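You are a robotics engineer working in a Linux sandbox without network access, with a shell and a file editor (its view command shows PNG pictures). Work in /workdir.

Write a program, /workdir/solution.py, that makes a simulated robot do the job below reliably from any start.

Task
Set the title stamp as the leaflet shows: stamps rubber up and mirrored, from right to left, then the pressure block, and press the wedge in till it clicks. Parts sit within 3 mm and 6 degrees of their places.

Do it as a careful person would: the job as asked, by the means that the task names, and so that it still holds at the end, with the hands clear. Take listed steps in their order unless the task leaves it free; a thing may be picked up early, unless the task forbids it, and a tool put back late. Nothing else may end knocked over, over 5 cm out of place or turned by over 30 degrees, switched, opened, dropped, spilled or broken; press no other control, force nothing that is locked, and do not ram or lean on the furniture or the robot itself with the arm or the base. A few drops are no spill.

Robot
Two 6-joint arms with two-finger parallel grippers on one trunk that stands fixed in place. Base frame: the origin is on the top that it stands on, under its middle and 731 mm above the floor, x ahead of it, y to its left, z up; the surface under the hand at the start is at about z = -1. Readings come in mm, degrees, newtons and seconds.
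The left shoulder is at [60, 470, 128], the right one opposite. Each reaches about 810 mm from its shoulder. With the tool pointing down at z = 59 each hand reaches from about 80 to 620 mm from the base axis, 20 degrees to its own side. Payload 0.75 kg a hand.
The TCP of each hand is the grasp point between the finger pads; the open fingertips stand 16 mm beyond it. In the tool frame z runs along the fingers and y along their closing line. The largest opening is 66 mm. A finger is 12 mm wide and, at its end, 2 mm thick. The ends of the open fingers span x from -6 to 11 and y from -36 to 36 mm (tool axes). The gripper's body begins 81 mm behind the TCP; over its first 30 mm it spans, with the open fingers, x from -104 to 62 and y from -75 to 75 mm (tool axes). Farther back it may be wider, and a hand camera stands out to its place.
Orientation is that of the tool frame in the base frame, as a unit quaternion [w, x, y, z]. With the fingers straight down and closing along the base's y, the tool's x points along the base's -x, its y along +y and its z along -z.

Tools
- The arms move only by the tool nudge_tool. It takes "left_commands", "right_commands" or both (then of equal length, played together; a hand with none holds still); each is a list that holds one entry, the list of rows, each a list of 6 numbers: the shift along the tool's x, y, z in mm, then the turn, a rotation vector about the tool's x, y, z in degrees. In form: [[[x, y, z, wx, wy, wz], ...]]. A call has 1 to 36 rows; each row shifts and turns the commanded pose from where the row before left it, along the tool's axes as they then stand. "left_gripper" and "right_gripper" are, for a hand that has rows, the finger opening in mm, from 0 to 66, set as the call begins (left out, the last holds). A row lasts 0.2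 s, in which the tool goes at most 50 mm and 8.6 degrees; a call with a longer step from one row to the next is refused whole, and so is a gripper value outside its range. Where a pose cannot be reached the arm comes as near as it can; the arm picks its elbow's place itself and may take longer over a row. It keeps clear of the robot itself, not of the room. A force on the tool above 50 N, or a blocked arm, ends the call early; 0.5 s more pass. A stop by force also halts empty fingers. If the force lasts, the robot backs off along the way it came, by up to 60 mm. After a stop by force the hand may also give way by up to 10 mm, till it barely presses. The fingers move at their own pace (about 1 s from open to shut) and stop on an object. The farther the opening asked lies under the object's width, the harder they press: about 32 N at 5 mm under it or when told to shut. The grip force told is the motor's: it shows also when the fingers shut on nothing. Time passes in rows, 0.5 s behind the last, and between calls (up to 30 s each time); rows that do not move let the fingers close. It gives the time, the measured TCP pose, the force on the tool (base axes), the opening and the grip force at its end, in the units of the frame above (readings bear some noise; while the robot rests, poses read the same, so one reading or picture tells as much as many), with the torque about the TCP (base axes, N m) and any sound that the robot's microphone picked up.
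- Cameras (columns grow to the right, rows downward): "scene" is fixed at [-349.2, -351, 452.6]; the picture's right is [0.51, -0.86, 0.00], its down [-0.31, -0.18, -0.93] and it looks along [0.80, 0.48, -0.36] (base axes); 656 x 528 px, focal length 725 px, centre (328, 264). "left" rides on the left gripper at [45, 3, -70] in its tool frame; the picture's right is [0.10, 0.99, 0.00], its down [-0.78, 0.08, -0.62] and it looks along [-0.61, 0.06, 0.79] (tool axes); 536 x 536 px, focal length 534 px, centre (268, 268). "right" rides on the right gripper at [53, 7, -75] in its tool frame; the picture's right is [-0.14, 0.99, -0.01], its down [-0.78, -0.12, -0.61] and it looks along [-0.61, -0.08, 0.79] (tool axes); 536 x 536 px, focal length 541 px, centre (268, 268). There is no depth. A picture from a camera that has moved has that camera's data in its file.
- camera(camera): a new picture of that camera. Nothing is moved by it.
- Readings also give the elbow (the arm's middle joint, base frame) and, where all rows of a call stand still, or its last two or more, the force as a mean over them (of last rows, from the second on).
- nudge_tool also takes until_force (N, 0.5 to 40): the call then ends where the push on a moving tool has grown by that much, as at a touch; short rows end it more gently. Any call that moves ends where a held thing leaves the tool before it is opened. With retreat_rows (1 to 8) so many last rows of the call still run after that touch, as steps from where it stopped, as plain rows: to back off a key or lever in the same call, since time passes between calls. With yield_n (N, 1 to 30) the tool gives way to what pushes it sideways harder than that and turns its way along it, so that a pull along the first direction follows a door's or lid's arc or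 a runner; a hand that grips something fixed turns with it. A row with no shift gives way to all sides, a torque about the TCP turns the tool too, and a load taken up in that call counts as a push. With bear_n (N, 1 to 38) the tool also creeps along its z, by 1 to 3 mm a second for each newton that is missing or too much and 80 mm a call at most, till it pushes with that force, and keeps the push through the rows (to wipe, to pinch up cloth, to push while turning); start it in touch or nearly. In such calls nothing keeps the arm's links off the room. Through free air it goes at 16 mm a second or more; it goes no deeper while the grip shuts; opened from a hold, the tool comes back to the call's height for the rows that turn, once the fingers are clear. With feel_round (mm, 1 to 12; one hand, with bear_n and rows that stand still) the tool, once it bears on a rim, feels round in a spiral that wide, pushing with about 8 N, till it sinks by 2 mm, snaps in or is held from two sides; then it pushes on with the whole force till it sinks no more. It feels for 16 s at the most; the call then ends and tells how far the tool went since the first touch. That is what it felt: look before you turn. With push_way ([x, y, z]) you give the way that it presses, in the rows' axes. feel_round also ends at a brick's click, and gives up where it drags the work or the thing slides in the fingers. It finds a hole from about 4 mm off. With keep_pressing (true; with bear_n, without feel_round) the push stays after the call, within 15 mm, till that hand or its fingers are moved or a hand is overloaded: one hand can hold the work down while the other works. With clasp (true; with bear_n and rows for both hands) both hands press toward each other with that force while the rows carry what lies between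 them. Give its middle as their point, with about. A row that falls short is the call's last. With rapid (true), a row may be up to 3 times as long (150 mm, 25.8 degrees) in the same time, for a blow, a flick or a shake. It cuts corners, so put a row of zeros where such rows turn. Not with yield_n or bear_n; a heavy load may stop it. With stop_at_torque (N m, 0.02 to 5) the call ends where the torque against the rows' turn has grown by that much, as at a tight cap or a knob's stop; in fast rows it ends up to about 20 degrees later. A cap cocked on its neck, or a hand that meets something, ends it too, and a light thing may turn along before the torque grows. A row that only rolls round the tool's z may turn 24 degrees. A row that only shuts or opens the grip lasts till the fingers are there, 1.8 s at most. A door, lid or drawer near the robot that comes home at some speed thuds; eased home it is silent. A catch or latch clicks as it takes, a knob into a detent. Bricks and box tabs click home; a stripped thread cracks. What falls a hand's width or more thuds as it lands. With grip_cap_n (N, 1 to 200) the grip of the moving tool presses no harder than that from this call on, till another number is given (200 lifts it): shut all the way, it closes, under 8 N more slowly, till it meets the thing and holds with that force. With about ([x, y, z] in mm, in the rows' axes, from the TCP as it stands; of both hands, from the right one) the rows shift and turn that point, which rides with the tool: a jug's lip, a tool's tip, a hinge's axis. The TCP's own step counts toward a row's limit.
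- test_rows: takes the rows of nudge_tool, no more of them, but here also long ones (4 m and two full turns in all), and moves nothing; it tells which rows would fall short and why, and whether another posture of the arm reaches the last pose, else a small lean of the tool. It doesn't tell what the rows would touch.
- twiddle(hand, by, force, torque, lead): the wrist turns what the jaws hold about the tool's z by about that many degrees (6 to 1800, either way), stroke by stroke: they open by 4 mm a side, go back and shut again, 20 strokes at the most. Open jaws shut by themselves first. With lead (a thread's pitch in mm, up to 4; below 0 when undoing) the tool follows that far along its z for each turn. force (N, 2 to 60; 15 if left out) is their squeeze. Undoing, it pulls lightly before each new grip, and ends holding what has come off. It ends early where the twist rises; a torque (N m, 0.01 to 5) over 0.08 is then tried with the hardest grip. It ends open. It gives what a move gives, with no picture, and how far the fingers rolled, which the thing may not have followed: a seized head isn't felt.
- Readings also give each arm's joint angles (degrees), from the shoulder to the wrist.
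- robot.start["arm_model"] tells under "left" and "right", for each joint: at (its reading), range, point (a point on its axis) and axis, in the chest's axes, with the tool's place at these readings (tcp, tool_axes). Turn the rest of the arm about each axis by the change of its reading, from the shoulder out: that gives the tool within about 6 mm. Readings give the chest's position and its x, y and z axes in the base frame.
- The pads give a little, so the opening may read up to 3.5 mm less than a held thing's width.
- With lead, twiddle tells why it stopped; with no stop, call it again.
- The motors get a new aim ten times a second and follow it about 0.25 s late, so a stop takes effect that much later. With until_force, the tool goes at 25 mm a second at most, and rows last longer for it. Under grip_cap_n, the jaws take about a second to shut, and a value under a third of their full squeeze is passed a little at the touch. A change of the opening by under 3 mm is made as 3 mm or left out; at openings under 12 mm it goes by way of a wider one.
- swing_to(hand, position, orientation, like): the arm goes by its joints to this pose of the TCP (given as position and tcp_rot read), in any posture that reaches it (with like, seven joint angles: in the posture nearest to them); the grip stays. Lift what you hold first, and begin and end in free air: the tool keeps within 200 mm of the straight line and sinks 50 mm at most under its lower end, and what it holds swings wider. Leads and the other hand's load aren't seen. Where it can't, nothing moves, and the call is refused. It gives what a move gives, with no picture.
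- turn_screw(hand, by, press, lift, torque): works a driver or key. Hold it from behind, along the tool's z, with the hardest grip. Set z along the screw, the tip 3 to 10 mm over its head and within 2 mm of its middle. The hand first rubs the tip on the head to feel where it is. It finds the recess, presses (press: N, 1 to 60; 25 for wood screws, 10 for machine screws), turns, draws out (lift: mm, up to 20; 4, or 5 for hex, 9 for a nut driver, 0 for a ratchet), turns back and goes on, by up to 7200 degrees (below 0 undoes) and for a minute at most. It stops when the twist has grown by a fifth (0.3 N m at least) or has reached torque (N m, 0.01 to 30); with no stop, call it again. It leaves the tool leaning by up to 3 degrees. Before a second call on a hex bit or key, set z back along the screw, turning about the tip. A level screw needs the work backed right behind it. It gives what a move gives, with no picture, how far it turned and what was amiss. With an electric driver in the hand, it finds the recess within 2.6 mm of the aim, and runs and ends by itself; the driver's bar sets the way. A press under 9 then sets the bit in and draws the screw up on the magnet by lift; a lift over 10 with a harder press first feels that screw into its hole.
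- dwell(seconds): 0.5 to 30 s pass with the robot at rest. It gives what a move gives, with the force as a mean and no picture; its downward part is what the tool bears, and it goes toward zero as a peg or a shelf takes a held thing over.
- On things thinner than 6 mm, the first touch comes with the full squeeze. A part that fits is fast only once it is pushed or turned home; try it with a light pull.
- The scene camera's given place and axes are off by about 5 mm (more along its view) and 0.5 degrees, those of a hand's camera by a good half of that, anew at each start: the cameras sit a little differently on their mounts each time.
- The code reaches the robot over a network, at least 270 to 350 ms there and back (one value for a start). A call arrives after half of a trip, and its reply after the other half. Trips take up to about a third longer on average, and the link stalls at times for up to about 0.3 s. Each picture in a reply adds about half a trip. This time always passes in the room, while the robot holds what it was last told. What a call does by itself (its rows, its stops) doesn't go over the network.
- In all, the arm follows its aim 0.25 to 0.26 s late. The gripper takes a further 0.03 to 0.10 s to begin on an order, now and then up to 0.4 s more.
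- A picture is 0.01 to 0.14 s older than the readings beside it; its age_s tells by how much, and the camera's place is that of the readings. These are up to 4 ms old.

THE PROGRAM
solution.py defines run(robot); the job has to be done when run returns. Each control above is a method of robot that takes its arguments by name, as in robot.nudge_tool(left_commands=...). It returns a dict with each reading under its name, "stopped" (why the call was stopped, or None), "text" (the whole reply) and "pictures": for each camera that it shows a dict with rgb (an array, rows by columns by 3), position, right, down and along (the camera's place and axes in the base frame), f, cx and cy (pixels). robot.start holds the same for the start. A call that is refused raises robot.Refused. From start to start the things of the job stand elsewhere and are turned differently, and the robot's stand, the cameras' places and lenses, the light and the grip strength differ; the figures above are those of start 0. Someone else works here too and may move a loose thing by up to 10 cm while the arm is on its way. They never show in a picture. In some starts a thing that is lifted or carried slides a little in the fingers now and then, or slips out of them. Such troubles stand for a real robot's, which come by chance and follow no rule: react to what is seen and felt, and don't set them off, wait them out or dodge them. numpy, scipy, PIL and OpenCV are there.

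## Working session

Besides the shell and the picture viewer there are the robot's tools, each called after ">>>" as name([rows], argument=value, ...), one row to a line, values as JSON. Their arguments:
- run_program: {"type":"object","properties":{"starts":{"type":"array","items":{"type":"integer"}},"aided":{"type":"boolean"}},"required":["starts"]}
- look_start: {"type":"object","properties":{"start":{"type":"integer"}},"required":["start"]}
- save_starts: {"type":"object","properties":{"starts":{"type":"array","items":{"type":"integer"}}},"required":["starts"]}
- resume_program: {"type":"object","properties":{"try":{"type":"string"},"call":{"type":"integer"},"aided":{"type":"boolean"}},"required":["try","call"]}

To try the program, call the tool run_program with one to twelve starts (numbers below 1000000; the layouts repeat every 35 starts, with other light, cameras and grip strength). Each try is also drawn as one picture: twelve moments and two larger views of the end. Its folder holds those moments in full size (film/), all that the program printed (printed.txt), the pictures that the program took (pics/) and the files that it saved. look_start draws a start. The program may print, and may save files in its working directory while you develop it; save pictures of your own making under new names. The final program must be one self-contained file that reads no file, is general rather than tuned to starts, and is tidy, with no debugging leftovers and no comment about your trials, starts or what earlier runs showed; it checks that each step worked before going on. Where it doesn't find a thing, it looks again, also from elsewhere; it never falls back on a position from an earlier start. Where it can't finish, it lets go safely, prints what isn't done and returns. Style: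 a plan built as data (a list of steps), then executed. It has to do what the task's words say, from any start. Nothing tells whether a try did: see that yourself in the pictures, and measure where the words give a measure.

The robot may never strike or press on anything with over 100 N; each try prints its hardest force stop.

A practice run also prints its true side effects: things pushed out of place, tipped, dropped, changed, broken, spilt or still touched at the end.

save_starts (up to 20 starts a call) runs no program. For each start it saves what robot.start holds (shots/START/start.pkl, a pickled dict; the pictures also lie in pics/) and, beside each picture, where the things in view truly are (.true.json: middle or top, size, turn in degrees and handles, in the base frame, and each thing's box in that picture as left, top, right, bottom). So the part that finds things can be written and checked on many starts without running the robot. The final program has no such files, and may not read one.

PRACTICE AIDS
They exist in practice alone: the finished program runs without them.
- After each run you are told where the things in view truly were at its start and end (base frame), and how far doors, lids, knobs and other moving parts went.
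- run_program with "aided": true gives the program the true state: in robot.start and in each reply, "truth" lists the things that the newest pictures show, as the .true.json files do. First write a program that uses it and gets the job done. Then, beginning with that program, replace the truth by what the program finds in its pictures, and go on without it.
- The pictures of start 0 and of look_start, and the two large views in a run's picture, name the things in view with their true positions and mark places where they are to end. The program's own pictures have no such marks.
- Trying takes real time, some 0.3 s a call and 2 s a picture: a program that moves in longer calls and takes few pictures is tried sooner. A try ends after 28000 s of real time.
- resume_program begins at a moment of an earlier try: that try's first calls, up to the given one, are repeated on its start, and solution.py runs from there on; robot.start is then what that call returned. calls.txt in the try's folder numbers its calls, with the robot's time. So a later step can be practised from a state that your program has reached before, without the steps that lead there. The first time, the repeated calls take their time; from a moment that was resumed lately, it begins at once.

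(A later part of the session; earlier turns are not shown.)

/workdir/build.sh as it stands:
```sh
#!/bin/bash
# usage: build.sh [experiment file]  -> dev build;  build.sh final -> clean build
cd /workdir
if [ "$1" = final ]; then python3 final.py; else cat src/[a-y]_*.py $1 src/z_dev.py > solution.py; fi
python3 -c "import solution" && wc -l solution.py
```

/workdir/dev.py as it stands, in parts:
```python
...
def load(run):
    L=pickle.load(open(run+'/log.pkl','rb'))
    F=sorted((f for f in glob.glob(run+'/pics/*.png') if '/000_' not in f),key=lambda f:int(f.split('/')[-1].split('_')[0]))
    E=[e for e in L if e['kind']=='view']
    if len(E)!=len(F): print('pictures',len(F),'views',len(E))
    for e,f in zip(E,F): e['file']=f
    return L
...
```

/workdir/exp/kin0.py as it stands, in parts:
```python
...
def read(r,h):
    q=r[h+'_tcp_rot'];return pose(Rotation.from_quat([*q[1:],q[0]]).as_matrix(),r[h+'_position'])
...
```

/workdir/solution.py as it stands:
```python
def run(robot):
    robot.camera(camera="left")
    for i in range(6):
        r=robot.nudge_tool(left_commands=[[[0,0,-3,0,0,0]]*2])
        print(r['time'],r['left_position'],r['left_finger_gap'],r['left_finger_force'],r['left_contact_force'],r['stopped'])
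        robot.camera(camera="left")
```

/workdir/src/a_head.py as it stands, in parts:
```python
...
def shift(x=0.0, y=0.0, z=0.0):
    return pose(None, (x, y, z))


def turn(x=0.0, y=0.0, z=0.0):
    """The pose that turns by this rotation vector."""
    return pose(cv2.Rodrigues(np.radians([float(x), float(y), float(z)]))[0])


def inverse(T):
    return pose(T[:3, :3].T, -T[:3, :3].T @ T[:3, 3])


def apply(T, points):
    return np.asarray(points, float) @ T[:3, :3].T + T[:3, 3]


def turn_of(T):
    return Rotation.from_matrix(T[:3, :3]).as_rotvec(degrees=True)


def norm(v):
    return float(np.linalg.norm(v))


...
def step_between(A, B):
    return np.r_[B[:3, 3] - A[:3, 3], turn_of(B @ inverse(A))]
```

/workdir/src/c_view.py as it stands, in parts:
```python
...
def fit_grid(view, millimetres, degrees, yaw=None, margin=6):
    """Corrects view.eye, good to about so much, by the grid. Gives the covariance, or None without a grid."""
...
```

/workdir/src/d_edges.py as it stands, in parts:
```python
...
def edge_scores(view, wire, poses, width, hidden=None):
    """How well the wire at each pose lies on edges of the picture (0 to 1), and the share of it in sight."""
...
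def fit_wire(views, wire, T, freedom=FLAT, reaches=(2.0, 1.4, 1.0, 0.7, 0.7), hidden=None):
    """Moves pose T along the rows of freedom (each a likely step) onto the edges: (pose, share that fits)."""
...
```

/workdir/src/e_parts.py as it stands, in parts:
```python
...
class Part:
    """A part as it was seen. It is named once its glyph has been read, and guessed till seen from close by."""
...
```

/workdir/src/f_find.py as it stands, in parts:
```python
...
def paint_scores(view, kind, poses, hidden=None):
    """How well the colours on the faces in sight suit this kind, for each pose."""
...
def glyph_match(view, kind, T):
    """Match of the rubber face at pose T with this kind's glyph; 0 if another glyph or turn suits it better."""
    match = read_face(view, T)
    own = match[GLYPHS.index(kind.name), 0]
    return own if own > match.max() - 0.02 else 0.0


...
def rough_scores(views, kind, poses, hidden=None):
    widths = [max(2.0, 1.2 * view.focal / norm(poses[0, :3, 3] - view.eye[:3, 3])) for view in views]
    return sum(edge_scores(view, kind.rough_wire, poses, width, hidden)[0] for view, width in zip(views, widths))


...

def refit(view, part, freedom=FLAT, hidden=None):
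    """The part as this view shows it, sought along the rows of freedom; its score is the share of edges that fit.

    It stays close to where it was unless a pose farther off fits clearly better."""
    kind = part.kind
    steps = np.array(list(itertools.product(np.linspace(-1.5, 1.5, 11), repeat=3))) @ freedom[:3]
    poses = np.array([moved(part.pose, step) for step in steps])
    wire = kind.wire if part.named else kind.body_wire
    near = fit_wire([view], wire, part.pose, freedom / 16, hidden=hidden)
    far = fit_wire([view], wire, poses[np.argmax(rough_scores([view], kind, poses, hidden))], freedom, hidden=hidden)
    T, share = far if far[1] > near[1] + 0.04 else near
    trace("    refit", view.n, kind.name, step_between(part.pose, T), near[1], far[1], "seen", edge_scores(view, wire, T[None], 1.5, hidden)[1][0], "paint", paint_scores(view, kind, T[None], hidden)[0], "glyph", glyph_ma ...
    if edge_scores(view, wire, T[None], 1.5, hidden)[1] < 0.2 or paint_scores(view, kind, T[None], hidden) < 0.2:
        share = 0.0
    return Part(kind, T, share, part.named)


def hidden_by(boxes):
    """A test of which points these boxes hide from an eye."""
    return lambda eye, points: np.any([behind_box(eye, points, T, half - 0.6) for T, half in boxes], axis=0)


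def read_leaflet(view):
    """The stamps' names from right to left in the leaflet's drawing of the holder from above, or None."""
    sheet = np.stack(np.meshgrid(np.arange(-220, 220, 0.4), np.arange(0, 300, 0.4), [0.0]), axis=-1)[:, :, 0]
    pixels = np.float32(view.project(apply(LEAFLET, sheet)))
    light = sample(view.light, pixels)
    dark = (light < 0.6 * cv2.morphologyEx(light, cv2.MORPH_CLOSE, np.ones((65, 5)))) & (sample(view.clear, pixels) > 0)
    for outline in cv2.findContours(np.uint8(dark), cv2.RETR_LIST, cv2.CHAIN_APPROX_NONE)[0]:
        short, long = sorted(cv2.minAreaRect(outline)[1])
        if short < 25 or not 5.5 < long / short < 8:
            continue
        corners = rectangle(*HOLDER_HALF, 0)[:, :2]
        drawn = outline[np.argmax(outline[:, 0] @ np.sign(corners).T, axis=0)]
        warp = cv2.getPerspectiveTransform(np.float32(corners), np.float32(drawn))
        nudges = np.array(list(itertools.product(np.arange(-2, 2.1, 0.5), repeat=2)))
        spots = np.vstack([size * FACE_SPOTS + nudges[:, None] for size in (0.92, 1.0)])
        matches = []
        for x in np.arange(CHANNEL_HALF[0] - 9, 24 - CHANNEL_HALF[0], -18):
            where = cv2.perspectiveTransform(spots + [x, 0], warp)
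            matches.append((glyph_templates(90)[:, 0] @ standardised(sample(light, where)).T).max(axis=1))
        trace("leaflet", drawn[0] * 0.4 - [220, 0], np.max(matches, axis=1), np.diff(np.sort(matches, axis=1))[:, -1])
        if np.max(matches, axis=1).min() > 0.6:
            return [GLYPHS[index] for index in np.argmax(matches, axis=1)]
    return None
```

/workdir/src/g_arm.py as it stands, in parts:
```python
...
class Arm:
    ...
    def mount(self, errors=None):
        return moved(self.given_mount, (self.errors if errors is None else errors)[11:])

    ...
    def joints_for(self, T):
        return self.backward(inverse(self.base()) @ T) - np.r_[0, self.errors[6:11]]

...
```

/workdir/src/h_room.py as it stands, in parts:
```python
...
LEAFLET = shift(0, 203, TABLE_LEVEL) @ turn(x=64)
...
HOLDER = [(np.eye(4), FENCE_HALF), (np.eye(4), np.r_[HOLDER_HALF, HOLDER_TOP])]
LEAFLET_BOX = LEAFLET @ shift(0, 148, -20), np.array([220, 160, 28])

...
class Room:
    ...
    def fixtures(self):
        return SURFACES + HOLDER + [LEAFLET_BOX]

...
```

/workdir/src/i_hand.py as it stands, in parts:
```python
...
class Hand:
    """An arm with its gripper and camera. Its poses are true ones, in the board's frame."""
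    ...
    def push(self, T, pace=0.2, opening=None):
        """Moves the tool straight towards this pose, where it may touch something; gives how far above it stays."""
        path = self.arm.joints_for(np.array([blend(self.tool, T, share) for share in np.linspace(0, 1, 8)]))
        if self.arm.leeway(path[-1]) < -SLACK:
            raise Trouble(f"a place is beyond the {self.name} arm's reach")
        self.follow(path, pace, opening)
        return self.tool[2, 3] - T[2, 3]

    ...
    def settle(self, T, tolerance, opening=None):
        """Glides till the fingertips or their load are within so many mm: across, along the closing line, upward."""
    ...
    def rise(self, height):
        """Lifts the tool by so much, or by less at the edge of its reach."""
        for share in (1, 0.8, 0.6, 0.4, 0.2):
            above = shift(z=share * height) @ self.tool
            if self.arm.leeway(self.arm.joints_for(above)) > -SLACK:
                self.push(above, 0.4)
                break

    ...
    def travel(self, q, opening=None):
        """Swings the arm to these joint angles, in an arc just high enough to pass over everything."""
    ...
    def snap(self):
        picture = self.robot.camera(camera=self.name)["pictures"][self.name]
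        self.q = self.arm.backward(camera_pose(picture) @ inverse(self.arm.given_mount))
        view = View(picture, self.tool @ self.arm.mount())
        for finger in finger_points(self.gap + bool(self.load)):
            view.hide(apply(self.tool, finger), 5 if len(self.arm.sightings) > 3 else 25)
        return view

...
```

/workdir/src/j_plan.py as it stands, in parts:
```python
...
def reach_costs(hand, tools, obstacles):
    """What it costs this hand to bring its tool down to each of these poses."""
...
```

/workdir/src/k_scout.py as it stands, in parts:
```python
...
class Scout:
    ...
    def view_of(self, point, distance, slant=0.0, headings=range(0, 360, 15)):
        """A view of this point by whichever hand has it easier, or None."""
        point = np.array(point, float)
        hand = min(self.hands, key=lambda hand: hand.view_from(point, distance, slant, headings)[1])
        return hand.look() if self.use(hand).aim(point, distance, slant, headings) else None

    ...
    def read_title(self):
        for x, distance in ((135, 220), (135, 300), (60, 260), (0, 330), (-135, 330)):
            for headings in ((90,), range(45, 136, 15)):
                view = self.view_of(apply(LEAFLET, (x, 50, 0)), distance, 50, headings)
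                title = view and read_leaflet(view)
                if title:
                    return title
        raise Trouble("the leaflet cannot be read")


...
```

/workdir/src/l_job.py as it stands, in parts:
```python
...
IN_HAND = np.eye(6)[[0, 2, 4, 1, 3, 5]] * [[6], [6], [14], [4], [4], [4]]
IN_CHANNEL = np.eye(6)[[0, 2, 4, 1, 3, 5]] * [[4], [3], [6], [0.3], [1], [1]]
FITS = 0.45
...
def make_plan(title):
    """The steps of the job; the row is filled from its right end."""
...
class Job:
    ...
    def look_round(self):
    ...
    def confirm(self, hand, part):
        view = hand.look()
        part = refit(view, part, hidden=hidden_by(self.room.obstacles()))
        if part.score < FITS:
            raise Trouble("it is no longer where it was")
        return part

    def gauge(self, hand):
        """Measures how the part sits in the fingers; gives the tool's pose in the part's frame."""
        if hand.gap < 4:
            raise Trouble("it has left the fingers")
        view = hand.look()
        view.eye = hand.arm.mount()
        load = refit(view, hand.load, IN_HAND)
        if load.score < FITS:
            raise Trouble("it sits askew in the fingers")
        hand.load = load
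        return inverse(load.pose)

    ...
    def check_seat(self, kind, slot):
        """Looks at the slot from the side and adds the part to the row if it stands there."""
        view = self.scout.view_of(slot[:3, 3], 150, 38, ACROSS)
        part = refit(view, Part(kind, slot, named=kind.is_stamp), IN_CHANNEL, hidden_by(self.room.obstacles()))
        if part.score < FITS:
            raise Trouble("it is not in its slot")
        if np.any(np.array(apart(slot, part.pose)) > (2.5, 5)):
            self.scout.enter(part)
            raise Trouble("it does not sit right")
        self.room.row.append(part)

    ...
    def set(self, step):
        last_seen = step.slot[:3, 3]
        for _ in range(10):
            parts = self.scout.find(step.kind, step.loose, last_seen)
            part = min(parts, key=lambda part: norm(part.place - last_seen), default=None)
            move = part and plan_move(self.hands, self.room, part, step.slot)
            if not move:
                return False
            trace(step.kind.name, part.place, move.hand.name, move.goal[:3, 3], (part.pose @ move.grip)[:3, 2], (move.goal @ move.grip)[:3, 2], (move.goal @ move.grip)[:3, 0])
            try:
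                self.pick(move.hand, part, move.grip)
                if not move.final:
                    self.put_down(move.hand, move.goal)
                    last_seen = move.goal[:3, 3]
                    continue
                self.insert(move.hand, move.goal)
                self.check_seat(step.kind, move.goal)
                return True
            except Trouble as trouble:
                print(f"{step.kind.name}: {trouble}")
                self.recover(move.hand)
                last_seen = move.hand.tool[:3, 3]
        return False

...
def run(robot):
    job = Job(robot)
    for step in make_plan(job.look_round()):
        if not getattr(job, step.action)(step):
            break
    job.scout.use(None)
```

View /workdir/view/a.png

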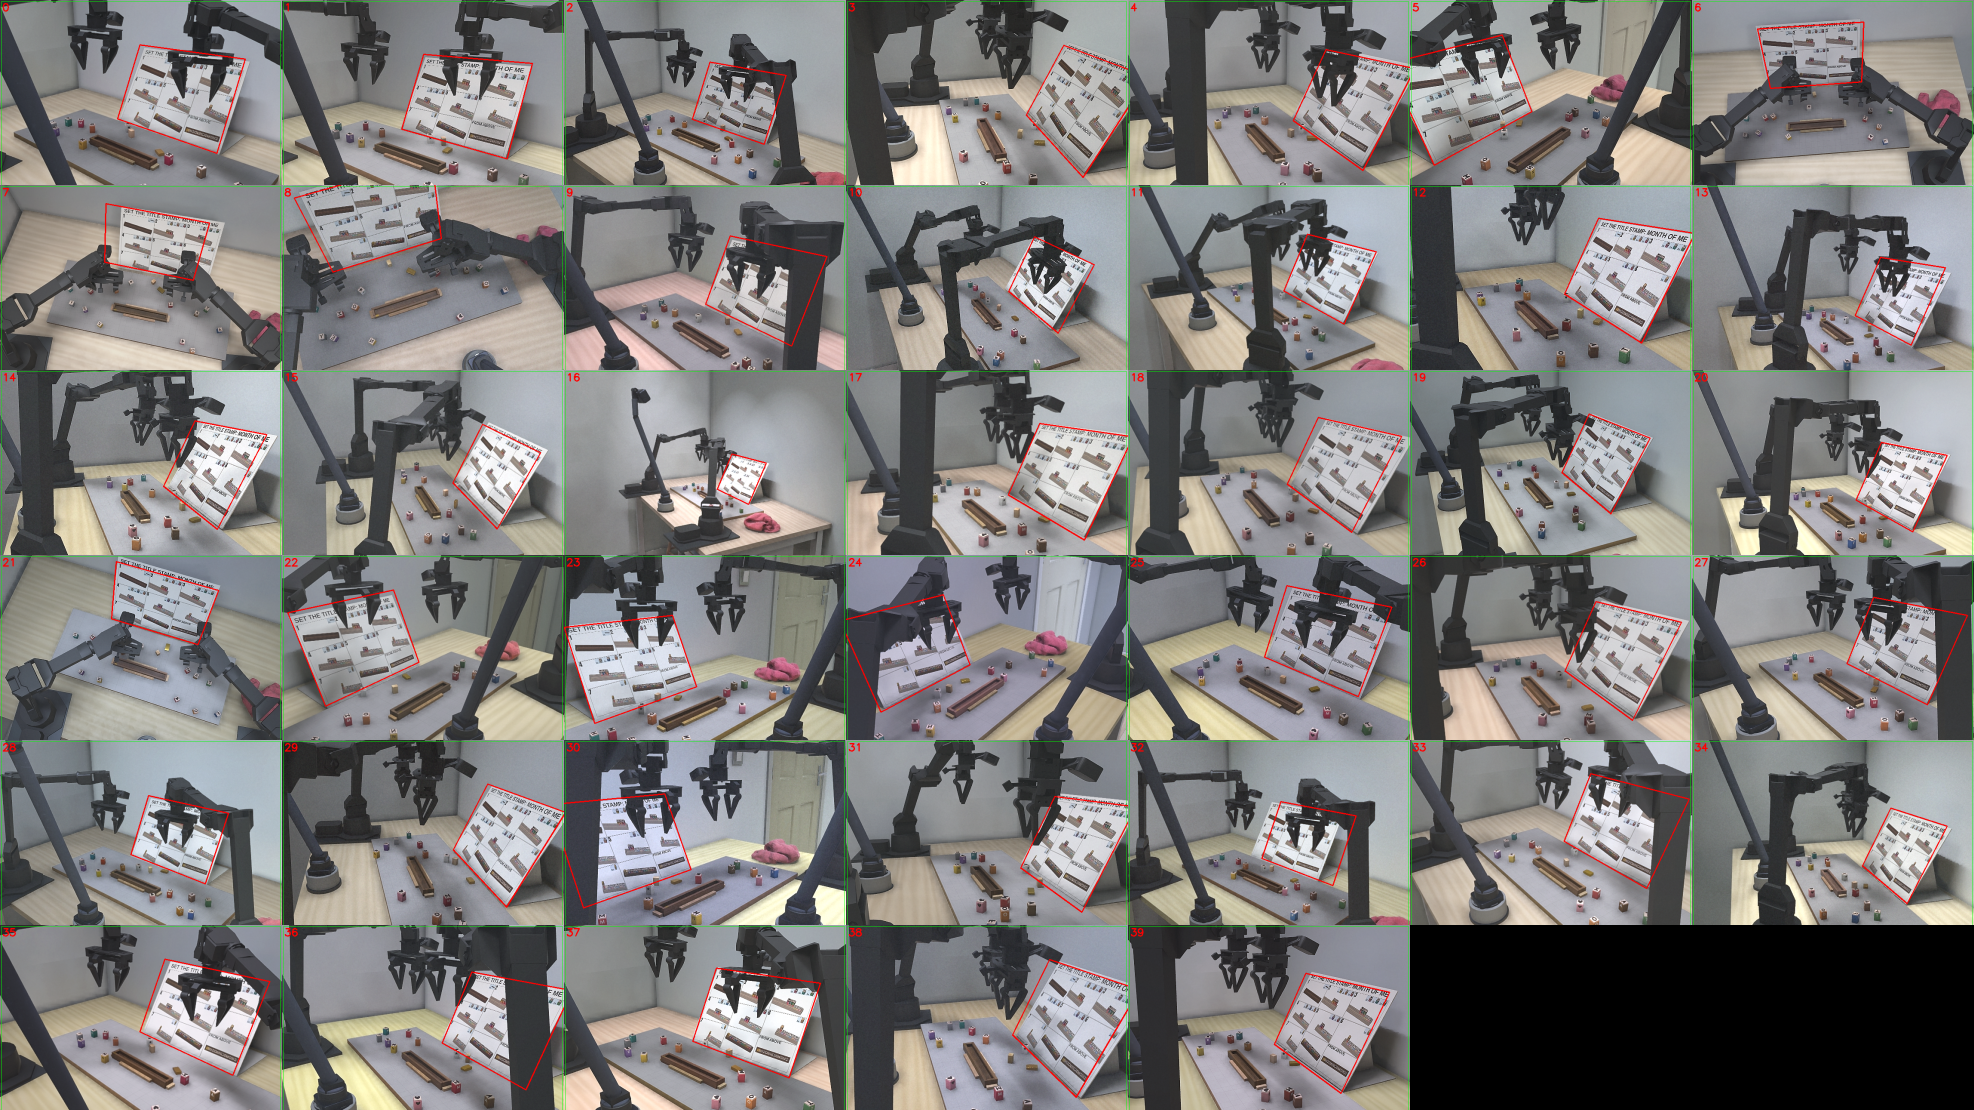

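```bash
cd /workdir && python3 - <<'E'
def sub(f,a,b):
    s=open('src/'+f).read();assert s.count(a)==1,(f,a,s.count(a));open('src/'+f,'w').write(s.replace(a,b))
sub('h_room.py','np.array([220, 160, 28])','np.array([290, 160, 28])')
sub('f_find.py','np.arange(-220, 220, 0.4)','np.arange(-320, 320, 0.4)')
sub('f_find.py','[220, 0]','[320, 0]')
sub('f_find.py','np.max(matches, axis=1).min() > 0.6','np.max(matches, axis=1).min() > 0.8')
sub('k_scout.py','''        for x, distance in ((135, 220), (135, 300), (60, 260), (0, 330), (-135, 330)):
            for headings in ((90,), range(45, 136, 15)):
                view = self.view_of(apply(LEAFLET, (x, 50, 0)), distance, 50, headings)
                title = view and read_leaflet(view)
                if title:
                    return title
''','''        for distance, x in itertools.product((260, 320, 220), (135, 185, 85, 235, 35, -35, -135)):
            view = self.view_of(apply(LEAFLET, (x, 50, 0)), distance, 50, range(60, 121, 15))
            title = view and read_leaflet(view)
            if title:
                return title
''')
sub('f_find.py','''def refit(view, part, freedom=FLAT, hidden=None):
    """The part as this view shows it, sought along the rows of freedom; its score is the share of edges that fit.
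''','''def refit(views, part, freedom=FLAT, hidden=None):
    """The part as the views show it, sought along the rows of freedom; its score is the share of edges that fit.
''')
s=open('src/f_find.py').read()
a=s.index('    near = fit_wire([view], wire, part.pose');b=s.index('def hidden_by')
s=s[:a]+'''    rough = poses[np.argmax(rough_scores(views, kind, poses, hidden))]
    fits = [fit_wire(views, wire, start, ways, hidden=hidden)
            for start, ways in ((part.pose, freedom / 16), (part.pose, freedom), (rough, freedom))]
    T, share = max(fits, key=lambda fit: fit[1] - 0.15 * norm(step_between(part.pose, fit[0]) @ np.linalg.pinv(freedom)))
    in_sight = max(edge_scores(view, wire, T[None], 1.5, hidden)[1][0] for view in views)
    trace("    refit", [view.n for view in views], kind.name, step_between(part.pose, T), share, "of", *[fit[1] for fit in fits], "seen", in_sight, "paint", paint_scores(views[0], kind, T[None], hidden)[0], "glyph", glyph_match(views[0], kind, T) if part.named else "-")
    return Part(kind, T, share if in_sight > 0.2 else 0.0, part.named)


'''+s[b:]
open('src/f_find.py','w').write(s)
sub('l_job.py','refit(view, part, hidden','refit([view], part, hidden')
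sub('l_job.py','refit(view, hand.load','refit([view], hand.load')
sub('l_job.py','refit(view, Part(kind, slot','refit([view], Part(kind, slot')
sub('l_job.py','[[4], [3], [6], [0.3], [1], [1]]','[[4], [3], [6], [1.5], [1], [1]]')
sub('l_job.py','''    for step in make_plan(job.look_round()):
''','''    carry_out(job, make_plan(job.look_round()))


def carry_out(job, steps):
    for step in steps:
''')
sub('l_job.py','range(10):\n            parts','range(24):\n            parts')
E
cat > src/z_dev.py <<'E'
import pickle as _pickle, time as _time, io as _io
np.set_printoptions(precision=2, suppress=True, linewidth=200)
_LOG = []
_TXT = []
_SNAPS = []
_print = print
def trace(*a): _TXT.append(' '.join(f'{x:.2f}' if isinstance(x, (float, np.floating)) else str(x) for x in a))
def print(*a): trace('!!', *a); _print(*a)
class _Rec:
    def __init__(s, robot): s._r = robot; s.start = robot.start; s.Refused = robot.Refused; s.n = globals().get('_CALL', 0); s.truth = None
    def __getattr__(s, name):
        def call(**kw):
            r = getattr(s._r, name)(**kw); s.n += 1
            if r.get('truth') is not None: s.truth = r['truth']
            odd = [l for l in r['text'].split('\n') if not l.startswith(('time', 'left_', 'right_', 'chest', 'left joints', 'right joints'))]
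            if name != 'camera' and (odd or r['stopped']): trace('CALL', s.n, odd)
            _LOG.append(dict(kind=name, n=s.n, kw=kw, r={k: v for k, v in r.items() if k not in ('pictures', 'truth')}))
            return r
        return call
class _P(_pickle.Pickler):
    def persistent_id(s, o):
        if isinstance(o, _Rec): return ('robot', 0)
        if isinstance(o, Kind): return ('kind', o.name)
        if isinstance(o, type) and globals().get(o.__name__) is o and o.__module__ == __name__: return ('class', o.__name__)
def _dumps(o):
    b = _io.BytesIO(); _P(b, 1).dump(o) if 0 else _P(b).dump(o); return b.getvalue()
def _loads(b, robot=None):
    u = _pickle.Unpickler(_io.BytesIO(b))
    u.persistent_load = lambda p: robot if p[0] == 'robot' else KINDS[p[1]] if p[0] == 'kind' else globals()[p[1]]
    return u.load()
def _snapped(name):
    f = getattr(Job, name)
    def g(self, *a):
        _SNAPS.append((self.hands[0].robot.n, name, _dumps((self, a)))); trace('SNAP', len(_SNAPS) - 1, _SNAPS[-1][0], name)
        return f(self, *a)
    setattr(Job, name, g)
for _n in ('set', 'press', 'insert', 'check_row'):
    if hasattr(Job, _n): _snapped(_n)
_refit = refit
def refit(views, part, freedom=FLAT, hidden=None):
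    out = _refit(views, part, freedom, hidden)
    _LOG.append(dict(kind='refit', views=[v.n for v in views], eyes=[v.eye for v in views], name=part.kind.name, named=part.named, prior=part.pose, pose=out.pose, score=out.score, in_hand=freedom is IN_HAND, freedom=freedom, boxes=hidden and hidden.__closure__[0].cell_contents))
    return out
_snap = Hand.snap
def _snap2(self):
    v = _snap(self); v.n = self.robot.n
    _LOG.append(dict(kind='view', n=v.n, h=self.name, v=v.__dict__, q=self.q, gap=self.gap, tool=self.tool, mount=self.arm.mount(), truth=self.robot.truth, errors=self.arm.errors))
    for e in [e for e in _LOG if 'v' in e][:-1]: _strip(e)
    return v
def _strip(e):
    v = e.pop('v'); e.update({k: v[k] for k in ('eye', 'on_grid', 'grey', 'focal', 'centre')})
Hand.snap = _snap2
_run = run
def run(robot):
    rec = _Rec(robot); t = _time.process_time()
    _LOG.clear(); _LOG.append(dict(kind='start', r={k: v for k, v in robot.start.items() if k != 'pictures'}))
    try: _run(rec)
    finally:
        for e in _LOG:
            if 'v' in e: _strip(e)
        _pickle.dump(_LOG, open('log.pkl', 'wb')); _pickle.dump(_SNAPS, open('snaps.pkl', 'wb')); print('cpu', round(_time.process_time() - t), 'calls', rec.n); open('trace.txt', 'w').write('\n'.join(_TXT) + '\n')
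E
cat > resume.py <<'E'
"""python3 resume.py RUN SNAPINDEX [exp file with def go(job,*args)] -> builds solution.py that restores the job; prints the call to resume at"""
import sys,pickle,base64,zlib,subprocess
n,name,b=pickle.load(open(f'runs/{sys.argv[1]}/snaps.pkl','rb'))[int(sys.argv[2])]
go=open(sys.argv[3]).read() if len(sys.argv)>3 else '''
def go(job, step):
    steps = make_plan('M O N T H heart O F star M E'.split())
    first = [i for i, s in enumerate(steps) if s.action == step.action and s.kind is step.kind and s.loose == step.loose][0]
    carry_out(job, steps[first:])
'''
open('exp/_resume.py','w').write(f'''
import base64,zlib
_CALL={n}
{go}
def run(robot):
    job,args=_loads(zlib.decompress(base64.b64decode({base64.b64encode(zlib.compress(b))!r})),robot)
    go(job,*args)
''')
subprocess.run(['./build.sh','exp/_resume.py']);print('resume',sys.argv[1],'at call',n,name)
E
./build.sh
```

```text
1591 solution.py
```

>>> run_program(starts=[3,7,32,9], aided=true)

```text
start 3: the program ran to its end; ended at 924 s after 428 calls; force stops 0; side effects: none; picture: runs/015_start3/film.png
truly, at the start (base frame, mm): letter stamp middle [300.0, 221.0, 24.0], turned 139.0 degrees; letter stamp middle [222.0, -253.0, 24.0], turned 50.0 degrees; letter stamp middle [178.0, 143.0, 24.0], turned -173.0 degrees; letter stamp middle [355.0, -316.0, 24.0], turned 163.0 degrees; letter stamp middle [274.0, 296.0, 24.0], turned -91.0 degrees; heart stamp middle [188.0, -110.0, 24.0], turned 36.0 degrees; letter stamp middle [332.0, 139.0, 24.0], turned 61.0 degrees; letter stamp middle [272.0, -307.0, 24.0], turned 177.0 degrees; star stamp middle [438.0, 42.0, 24.0], turned -35.0 degrees; letter stamp middle [294.0, -180.0, 24.0], turned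 -176.0 degrees; letter stamp middle [158.0, 215.0, 24.0], turned 104.0 degrees; pressure block middle [375.0, -8.0, 23.0], turned 151.0 degrees; locking wedge middle [422.0, -59.0, 15.0], turned 163.0 degrees; spare peg middle [344.0, -245.0, 24.0], turned -98.0 degrees; stamp holder middle [278.0, -10.0, 21.0], turned -85.0 degrees; setting board middle [308.0, -7.0, 5.0], turned -85.0 degrees
truly, at the end (base frame, mm): letter stamp middle [274.0, 50.0, 34.0], turned -85.0 degrees; letter stamp middle [286.0, -94.0, 34.0], turned 95.0 degrees; letter stamp middle [285.0, -76.0, 34.0], turned -85.0 degrees; letter stamp middle [283.0, -58.0, 34.0], turned -85.0 degrees; letter stamp middle [281.0, -40.0, 34.0], turned -85.0 degrees; heart stamp middle [280.0, -22.0, 34.0], turned -85.0 degrees; letter stamp middle [278.0, -4.0, 34.0], turned 95.0 degrees; letter stamp middle [277.0, 14.0, 34.0], turned -85.0 degrees; star stamp middle [275.0, 32.0, 34.0], turned -85.0 degrees; letter stamp middle [288.0, -112.0, 34.0], turned -85.0 degrees; letter stamp middle [272.0, 68.0, 34.0], turned -85.0 degrees; pressure block middle [271.0, 84.0, 33.0], turned 95.0 degrees; locking wedge middle [270.0, 96.0, 37.0], turned 95.0 degrees; spare peg middle [228.0, 287.0, 24.0], turned -93.0 degrees; spare peg middle [344.0, -245.0, 24.0], turned -98.0 degrees; pink baby t-shirt middle [356.0, -551.0, 14.0], its own corners (two of the hem, then the upper outer ends) [[406.0, -574.0, -7.0], [349.0, -609.0, -7.0], [311.0, -584.0, -7.0], [429.0, -477.0, -7.0]], the middle of its top edge [328.0, -561.0, 22.0], 28% lying open
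M: it is no longer where it was
cpu 53 calls 428

start 7: the program ran to its end; ended at 864 s after 420 calls; force stops 0; side effects: none; picture: runs/015_start7/film.png
truly, at the start (base frame, mm): letter stamp middle [385.0, 228.0, 28.0], turned -36.0 degrees; letter stamp middle [161.0, -234.0, 28.0], turned -175.0 degrees; letter stamp middle [236.0, 162.0, 28.0], turned -31.0 degrees; letter stamp middle [348.0, -289.0, 28.0], turned -122.0 degrees; letter stamp middle [386.0, 321.0, 28.0], turned -42.0 degrees; heart stamp middle [194.0, -191.0, 28.0], turned -6.0 degrees; letter stamp middle [400.0, 114.0, 28.0], turned -61.0 degrees; letter stamp middle [260.0, -345.0, 28.0], turned 102.0 degrees; star stamp middle [441.0, 51.0, 28.0], turned 35.0 degrees; letter stamp middle [354.0, -131.0, 28.0], turned 6.0 degrees; letter stamp middle [297.0, 236.0, 28.0], turned 115.0 degrees; pressure block middle [457.0, -48.0, 26.0], turned -131.0 degrees; locking wedge middle [424.0, -85.0, 18.0], turned 54.0 degrees; stamp holder middle [308.0, -3.0, 24.0], turned -97.0 degrees; spare peg middle [324.0, -246.0, 28.0], turned -110.0 degrees; spare peg middle [319.0, 298.0, 28.0], turned -105.0 degrees
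truly, at the end (base frame, mm): letter stamp middle [316.0, 56.0, 38.0], turned -97.0 degrees; letter stamp middle [298.0, -87.0, 38.0], turned -97.0 degrees; letter stamp middle [300.0, -69.0, 38.0], turned 83.0 degrees; letter stamp middle [302.0, -51.0, 38.0], turned -97.0 degrees; letter stamp middle [305.0, -33.0, 38.0], turned 83.0 degrees; heart stamp middle [306.0, -15.0, 38.0], turned -97.0 degrees; letter stamp middle [309.0, 2.0, 38.0], turned 83.0 degrees; letter stamp middle [311.0, 20.0, 38.0], turned -97.0 degrees; star stamp middle [313.0, 38.0, 38.0], turned -97.0 degrees; letter stamp middle [296.0, -105.0, 38.0], turned -97.0 degrees; letter stamp middle [317.0, 74.0, 38.0], turned -97.0 degrees; pressure block middle [320.0, 90.0, 36.0], turned -97.0 degrees; locking wedge middle [321.0, 102.0, 40.0], turned 83.0 degrees; spare peg middle [319.0, 298.0, 28.0], turned -105.0 degrees; spare peg middle [324.0, -246.0, 28.0], turned -110.0 degrees; pink baby t-shirt middle [274.0, -548.0, 17.0], its own corners (two of the hem, then the upper outer ends) [[318.0, -581.0, -3.0], [255.0, -604.0, -3.0], [223.0, -572.0, -4.0], [360.0, -491.0, -4.0]], the middle of its top edge [244.0, -552.0, 25.0], 28% lying open
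block: it does not sit right
cpu 44 calls 420

start 32: the program ran to its end; ended at 847 s after 413 calls; force stops 0; side effects: none; picture: runs/015_start32/film.png
truly, at the start (base frame, mm): letter stamp middle [419.0, 286.0, 31.0], turned -99.0 degrees; letter stamp middle [270.0, -193.0, 31.0], turned -108.0 degrees; letter stamp middle [292.0, 184.0, 31.0], turned -154.0 degrees; letter stamp middle [377.0, -270.0, 31.0], turned -179.0 degrees; letter stamp middle [407.0, 386.0, 31.0], turned 19.0 degrees; heart stamp middle [321.0, -62.0, 31.0], turned 33.0 degrees; letter stamp middle [401.0, 222.0, 31.0], turned -89.0 degrees; letter stamp middle [204.0, -190.0, 31.0], turned 90.0 degrees; star stamp middle [434.0, 143.0, 31.0], turned -17.0 degrees; letter stamp middle [387.0, -71.0, 31.0], turned -31.0 degrees; letter stamp middle [330.0, 341.0, 31.0], turned 156.0 degrees; pressure block middle [462.0, 119.0, 29.0], turned -75.0 degrees; locking wedge middle [443.0, -17.0, 21.0], turned -7.0 degrees; spare peg middle [362.0, -161.0, 31.0], turned -108.0 degrees; stamp holder middle [336.0, 82.0, 27.0], turned -95.0 degrees; setting board middle [366.0, 79.0, 12.0], turned -95.0 degrees
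truly, at the end (base frame, mm): letter stamp middle [342.0, 140.0, 41.0], turned -95.0 degrees; letter stamp middle [330.0, -3.0, 41.0], turned -95.0 degrees; letter stamp middle [332.0, 15.0, 41.0], turned -95.0 degrees; letter stamp middle [333.0, 33.0, 41.0], turned -95.0 degrees; letter stamp middle [334.0, 51.0, 41.0], turned 85.0 degrees; heart stamp middle [336.0, 68.0, 41.0], turned -95.0 degrees; letter stamp middle [337.0, 86.0, 41.0], turned -95.0 degrees; letter stamp middle [339.0, 104.0, 41.0], turned -95.0 degrees; star stamp middle [340.0, 122.0, 41.0], turned -95.0 degrees; letter stamp middle [328.0, -21.0, 41.0], turned -95.0 degrees; letter stamp middle [343.0, 158.0, 41.0], turned -95.0 degrees; pressure block middle [344.0, 175.0, 39.0], turned -95.0 degrees; locking wedge middle [346.0, 187.0, 43.0], turned 85.0 degrees; spare peg middle [335.0, 383.0, 31.0], turned -103.0 degrees; pink baby t-shirt middle [325.0, -465.0, 20.0], its own corners (two of the hem, then the upper outer ends) [[370.0, -496.0, 0.0], [307.0, -521.0, 0.0], [275.0, -490.0, -1.0], [408.0, -405.0, -1.0]], the middle of its top edge [295.0, -470.0, 28.0], 28% lying open; spare peg middle [362.0, -161.0, 31.0], turned -108.0 degrees
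heart: it is no longer where it was
cpu 47 calls 413

start 9: the program ran to its end; ended at 837 s after 396 calls; force stops 0; side effects: none; picture: runs/015_start9/film.png
truly, at the start (base frame, mm): letter stamp middle [315.0, 263.0, 24.0], turned -176.0 degrees; letter stamp middle [257.0, -228.0, 24.0], turned 116.0 degrees; letter stamp middle [218.0, 174.0, 24.0], turned 18.0 degrees; letter stamp middle [335.0, 313.0, 24.0], turned -51.0 degrees; heart stamp middle [241.0, -187.0, 24.0], turned 8.0 degrees; letter stamp middle [321.0, 200.0, 24.0], turned 31.0 degrees; star stamp middle [359.0, 108.0, 24.0], turned -99.0 degrees; letter stamp middle [282.0, -191.0, 24.0], turned 176.0 degrees; letter stamp middle [218.0, 255.0, 24.0], turned 40.0 degrees; pressure block middle [426.0, 26.0, 22.0], turned 151.0 degrees; locking wedge middle [403.0, -47.0, 14.0], turned -112.0 degrees; spare peg middle [318.0, -234.0, 24.0], turned -104.0 degrees; stamp holder middle [276.0, 6.0, 20.0], turned -91.0 degrees; setting board middle [306.0, 6.0, 5.0], turned -91.0 degrees; spare peg middle [254.0, 306.0, 24.0], turned -99.0 degrees; title stamp leaflet middle [575.0, 3.0, 124.0], turned -91.0 degrees
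truly, at the end (base frame, mm): letter stamp middle [277.0, 65.0, 34.0], turned -91.0 degrees; letter stamp middle [275.0, -79.0, 34.0], turned 89.0 degrees; letter stamp middle [275.0, -61.0, 34.0], turned 89.0 degrees; letter stamp middle [276.0, -43.0, 34.0], turned -91.0 degrees; letter stamp middle [276.0, -25.0, 34.0], turned -91.0 degrees; heart stamp middle [276.0, -7.0, 34.0], turned -91.0 degrees; letter stamp middle [277.0, 11.0, 34.0], turned 89.0 degrees; letter stamp middle [277.0, 29.0, 34.0], turned -91.0 degrees; star stamp middle [277.0, 47.0, 34.0], turned -91.0 degrees; letter stamp middle [275.0, -97.0, 34.0], turned -91.0 degrees; letter stamp middle [277.0, 83.0, 34.0], turned -91.0 degrees; pressure block middle [277.0, 100.0, 32.0], turned 89.0 degrees; locking wedge middle [277.0, 112.0, 35.0], turned 89.0 degrees; spare peg middle [254.0, 306.0, 24.0], turned -99.0 degrees; pink baby t-shirt middle [302.0, -540.0, 14.0], its own corners (two of the hem, then the upper outer ends) [[349.0, -568.0, -7.0], [288.0, -597.0, -7.0], [254.0, -569.0, -8.0], [381.0, -474.0, -8.0]], the middle of its top edge [273.0, -547.0, 21.0], 28% lying open; stamp holder middle [276.0, 6.0, 20.0], turned -91.0 degrees
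cpu 44 calls 396
```

```bash
cd /workdir && for s in 3 7 32 9; do echo == $s; grep -h "leaflet" runs/015_start$s/trace.txt | cut -c1-120; grep -B2 '!!' runs/015_start$s/trace.txt | head -8; sed -n '/SNAP.*press/,$p' runs/015_start$s/trace.txt; grep -B4 'SNAP.*press' runs/015_start$s/trace.txt; done
```

```text
== 3
leaflet [[194.4  41.2]] [0.93 0.94 0.95 0.96 0.96 0.98 0.94 0.95 0.97 0.96 0.93] [0.26 0.49 0.17 0.33 0.18 0.36 0.49 0.1
M [171.13   1.44  14.75] right [102.5    0.    24.75] [ 0.  0. -1.] [-0.  0. -1.] [ 1. -0. -0.]
    refit [49] M [ 0.03 -0.03  0.    0.    0.    0.03] 0.02 of 0.02 0.03 0.03 seen 1.00 paint 0.14 glyph 0.00
!! M: it is no longer where it was
--
  press 12.50 [ 3.66  0.01 -1.72] [-0.3 -1.2 15.5]
  press 15.00 [ 4.04  0.07 -1.85] [ 1.2 -4.1 17.5]
!! cpu 53 calls 428
SNAP 26 416 press
  press 0.00 [ 1.3  -0.06 -0.39] [0.  0.5 1.4]
  press 2.50 [-0.32  0.05 -1.13] [ 4.5 -6.5 -1.3]
  press 5.00 [ 1.03 -0.3  -1.24] [-1.2  2.   6.3]
  press 7.50 [ 3.21 -0.03 -1.62] [-0.2 -0.7 12.6]
  press 10.00 [ 2.95  0.04 -1.53] [ 3.3 -4.8 14.1]
  press 12.50 [ 3.66  0.01 -1.72] [-0.3 -1.2 15.5]
  press 15.00 [ 4.04  0.07 -1.85] [ 1.2 -4.1 17.5]
!! cpu 53 calls 428
    refit [409] wedge [-0.05  0.02 -0.02  0.02 -0.28  0.04] 0.86 of 0.86 0.88 0.88 seen 0.67 paint 0.97 glyph -
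  rim [-0.51 -0.04 15.73 -0.18 -0.01  0.03]
  in [ 0.61 -0.11  2.29  0.07 -0.07  0.29] [-0.5, -0.2, 1.7]
    refit [416] wedge [-0.89  0.13  1.75  0.04 -0.16  0.29] 0.81 of 0.25 0.81 0.80 seen 0.65 paint 0.96 glyph -
SNAP 26 416 press
== 7
leaflet [[246.8  48. ]] [0.93 0.94 0.96 0.95 0.95 0.97 0.96 0.94 0.97 0.96 0.95] [0.3  0.53 0.17 0.32 0.17 0.37 0.53 0.1
  slid [ 0.67 -0.94  1.33  0.3   0.64  0.17] [6.7, 14.1, -0.6]
    refit [331] block [-2.89  0.11  0.55  0.06  0.15  0.1 ] 0.84 of 0.38 0.50 0.84 seen 0.57 paint 0.96 glyph -
!! block: it does not sit right
--
  press 12.50 [ 3.57  1.3  -1.64] [-2.9  3.7 18.1]
  press 15.00 [ 4.14  1.41 -1.8 ] [-5.4  5.7 18.6]
!! cpu 44 calls 420
SNAP 27 407 press
  press 0.00 [-0.55  0.3  -0.25] [-3.3  7.3  2.9]
  press 2.50 [ 0.77  0.55 -1.19] [-2.9  5.5  5.3]
  press 5.00 [ 2.19  0.88 -1.36] [-1.8  2.8 12.1]
  press 7.50 [ 1.84  1.16 -1.42] [-4.3  5.1 12. ]
  press 10.00 [ 2.49  1.05 -1.52] [-2.3  3.2 15.8]
  press 12.50 [ 3.57  1.3  -1.64] [-2.9  3.7 18.1]
  press 15.00 [ 4.14  1.41 -1.8 ] [-5.4  5.7 18.6]
!! cpu 44 calls 420
    refit [398] wedge [-0.09  0.04 -0.01 -0.    0.32 -0.01] 0.72 of 0.72 0.72 0.98 seen 0.46 paint 0.38 glyph -
  rim [ 0.68 -0.17 16.97 -0.01  0.   -0.24]
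  in [0.03 0.82 1.3  0.33 0.02 0.27] [-0.6, 0.3, 4.0]
    refit [407] wedge [-0.11  0.54  1.54  0.12 -0.03  0.1 ] 0.79 of 0.25 0.79 0.79 seen 0.57 paint 0.94 glyph -
SNAP 27 407 press
== 32
leaflet [[124.4  44.4]] [0.9  0.47 0.55 0.49 0.46 0.35 0.48 0.51 0.26 0.77 0.63] [0.3  0.08 0.1  0.06 0.   0.06 0.02 0. 
leaflet [[119.6  45.2]] [0.9  0.93 0.93 0.93 0.94 0.96 0.92 0.93 0.96 0.92 0.92] [0.26 0.52 0.15 0.31 0.17 0.31 0.49 0.2
heart [144.56  -4.16  14.75] right [ 90.   -90.    14.75] [ 0.  0. -1.] [ 0.  0. -1.] [-0.87 -0.5  -0.  ]
    refit [183] heart [ 0.01 -0.03  0.    0.    0.   -0.01] 0.10 of 0.10 0.12 0.18 seen 1.00 paint 0.11 glyph 0.00
!! heart: it is no longer where it was
--
  press 10.00 [ 3.51  1.58 -0.71] [-2.1  0.1 13.6]
  press 12.50 [ 3.87  1.43 -0.99] [-2.4  1.1 15.9]
!! cpu 47 calls 413
SNAP 26 403 press
  press 0.00 [0.32 0.73 0.8 ] [-0.6  1.2  0.9]
  press 2.50 [ 1.3   0.84 -0.47] [ 0.5 -0.8  8.6]
  press 5.00 [ 2.08  0.98 -0.72] [ 0.2 -0.8 11.1]
  press 7.50 [ 2.97  1.23 -0.55] [-0.6 -0.1 13.3]
  press 10.00 [ 3.51  1.58 -0.71] [-2.1  0.1 13.6]
  press 12.50 [ 3.87  1.43 -0.99] [-2.4  1.1 15.9]
!! cpu 47 calls 413
    refit [395] wedge [-0.71  0.02  1.94  0.04  3.71  0.04] 0.85 of 0.74 0.85 0.74 seen 0.61 paint 0.97 glyph -
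  rim [-0.12 -0.45 15.52 -0.08 -0.11 -0.01]
  in [ 0.94  0.56  2.2   0.02 -0.21  0.19] [0.4, 0.8, 1.9]
    refit [403] wedge [-0.43  0.23  0.87  0.05  0.5  -0.17] 0.89 of 0.81 0.89 0.89 seen 0.64 paint 0.92 glyph -
SNAP 26 403 press
== 9
leaflet [[194.8  40.8]] [0.92 0.92 0.94 0.96 0.94 0.94 0.93 0.95 0.95 0.95 0.93] [0.27 0.46 0.17 0.35 0.17 0.36 0.5  0.1
  press 15.00 [ 4.24  0.08 -1.05] [-1.1  1.3 18.3]
CALL 395 ['heard: snap']
!! cpu 44 calls 396
SNAP 26 385 press
  press 0.00 [-0.61 -0.39 -0.24] [-0.9  3.4  0.2]
  press 2.50 [ 1.51  0.63 -0.44] [-2.9  5.9  4. ]
  press 5.00 [ 2.55  0.29 -0.72] [ 0.2 -0.4 10.1]
  press 7.50 [ 2.75  0.14 -1.04] [ 0.5 -0.5 10.6]
  press 10.00 [ 3.62  0.02 -1.  ] [-0.9 -0.8 16.7]
  press 12.50 [ 3.86  0.03 -1.07] [-0.8 -1.9 17.7]
  press 15.00 [ 4.24  0.08 -1.05] [-1.1  1.3 18.3]
CALL 395 ['heard: snap']
!! cpu 44 calls 396
    refit [379] wedge [-0.01 -0.02 -0.01  0.01 -0.15 -0.01] 0.89 of 0.89 0.74 0.87 seen 0.65 paint 0.97 glyph -
  rim [ 0.45 -0.13 16.09 -0.23  0.03  0.02]
  in [-0.56  0.67  1.43 -0.05 -0.08  0.3 ] [-0.6, 2.2, 2.3]
    refit [385] wedge [-0.75  0.25  0.98 -0.13  0.44  0.16] 0.82 of 0.56 0.82 0.73 seen 0.60 paint 0.87 glyph -
SNAP 26 385 press
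```

```bash
cd /workdir && cat > exp/press1.py <<'E'
def go(self, step):
        wedge = self.room.row[-1]
        head = apply(wedge.pose, wedge.kind.half * UP)
        tools = np.array([shift(*head) @ turn(z=heading) @ DOWN @ turn(y=lean) @ shift(*-TIP)
                          for heading in range(0, 360, 15) for lean in range(-30, 31, 5)])
        costs = [reach_costs(hand, tools, self.room.fixtures()) + 0.2 * np.abs(tools[:, 0, 0]) for hand in self.hands]
        which, best = np.unravel_index(np.argmin(costs), np.shape(costs))
        hand, tool = self.scout.use(self.hands[which]), tools[best]
        trace(hand.name, tool)
        hand.travel(hand.arm.joints_for(shift(z=25) @ tool), 0)
        hand.settle(shift(z=5) @ tool, (1, 1, 2))
        unloaded, drift = hand.force, np.zeros(2)
        for depth in np.arange(-2.5, 45, 2.5):
            hand.push(shift(*-drift, -depth) @ tool)
            drift = (apply(hand.tool, TIP) - head)[:2]
            v = hand.snap(); fit_grid(v, 6, 2)
            true = v.eye @ inverse(hand.arm.mount())
            trace("  press", depth, apply(hand.tool, TIP) - head, hand.force - unloaded, v.on_grid, apply(true, TIP) - head, turn_of(true @ inverse(hand.tool)), hand.command - hand.q)
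            if hand.heard_click or (hand.force - unloaded)[2] > PRESS_LIMIT or norm(drift) > 9:
                break
        hand.rise(HOVER)
E
python3 resume.py 015_start3 26 exp/press1.py
```

```text
1619 solution.py
resume 015_start3 at call 416 press
```

>>> resume_program(try="015_start3", call=416, aided=true)

```text
start 3: the program ran to its end; ended at 963 s after 42 calls; force stops 0; side effects: none; picture: runs/016_start3/film.png
truly, at the start (base frame, mm): letter stamp middle [300.0, 221.0, 24.0], turned 139.0 degrees; letter stamp middle [222.0, -253.0, 24.0], turned 50.0 degrees; letter stamp middle [178.0, 143.0, 24.0], turned -173.0 degrees; letter stamp middle [355.0, -316.0, 24.0], turned 163.0 degrees; letter stamp middle [274.0, 296.0, 24.0], turned -91.0 degrees; heart stamp middle [188.0, -110.0, 24.0], turned 36.0 degrees; letter stamp middle [332.0, 139.0, 24.0], turned 61.0 degrees; letter stamp middle [272.0, -307.0, 24.0], turned 177.0 degrees; star stamp middle [438.0, 42.0, 24.0], turned -35.0 degrees; letter stamp middle [294.0, -180.0, 24.0], turned -176.0 degrees; letter stamp middle [158.0, 215.0, 24.0], turned 104.0 degrees; pressure block middle [375.0, -8.0, 23.0], turned 151.0 degrees; locking wedge middle [422.0, -59.0, 15.0], turned 163.0 degrees; spare peg middle [344.0, -245.0, 24.0], turned -98.0 degrees; stamp holder middle [278.0, -10.0, 21.0], turned -85.0 degrees; setting board middle [308.0, -7.0, 5.0], turned -85.0 degrees
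truly, at the end (base frame, mm): letter stamp middle [274.0, 50.0, 34.0], turned -85.0 degrees; letter stamp middle [286.0, -94.0, 34.0], turned 95.0 degrees; letter stamp middle [284.0, -76.0, 34.0], turned -85.0 degrees; letter stamp middle [283.0, -58.0, 34.0], turned -85.0 degrees; letter stamp middle [281.0, -40.0, 34.0], turned -85.0 degrees; heart stamp middle [280.0, -22.0, 34.0], turned -85.0 degrees; letter stamp middle [278.0, -4.0, 34.0], turned 95.0 degrees; letter stamp middle [277.0, 14.0, 34.0], turned -85.0 degrees; star stamp middle [275.0, 32.0, 34.0], turned -85.0 degrees; letter stamp middle [287.0, -112.0, 34.0], turned -85.0 degrees; letter stamp middle [272.0, 68.0, 34.0], turned -85.0 degrees; pressure block middle [271.0, 84.0, 33.0], turned 95.0 degrees; locking wedge middle [270.0, 96.0, 37.0], turned 95.0 degrees; stamp holder middle [279.0, -10.0, 21.0], turned -85.0 degrees; setting board middle [308.0, -7.0, 5.0], turned -85.0 degrees; spare peg middle [228.0, 287.0, 24.0], turned -93.0 degrees
cpu 2 calls 458
```

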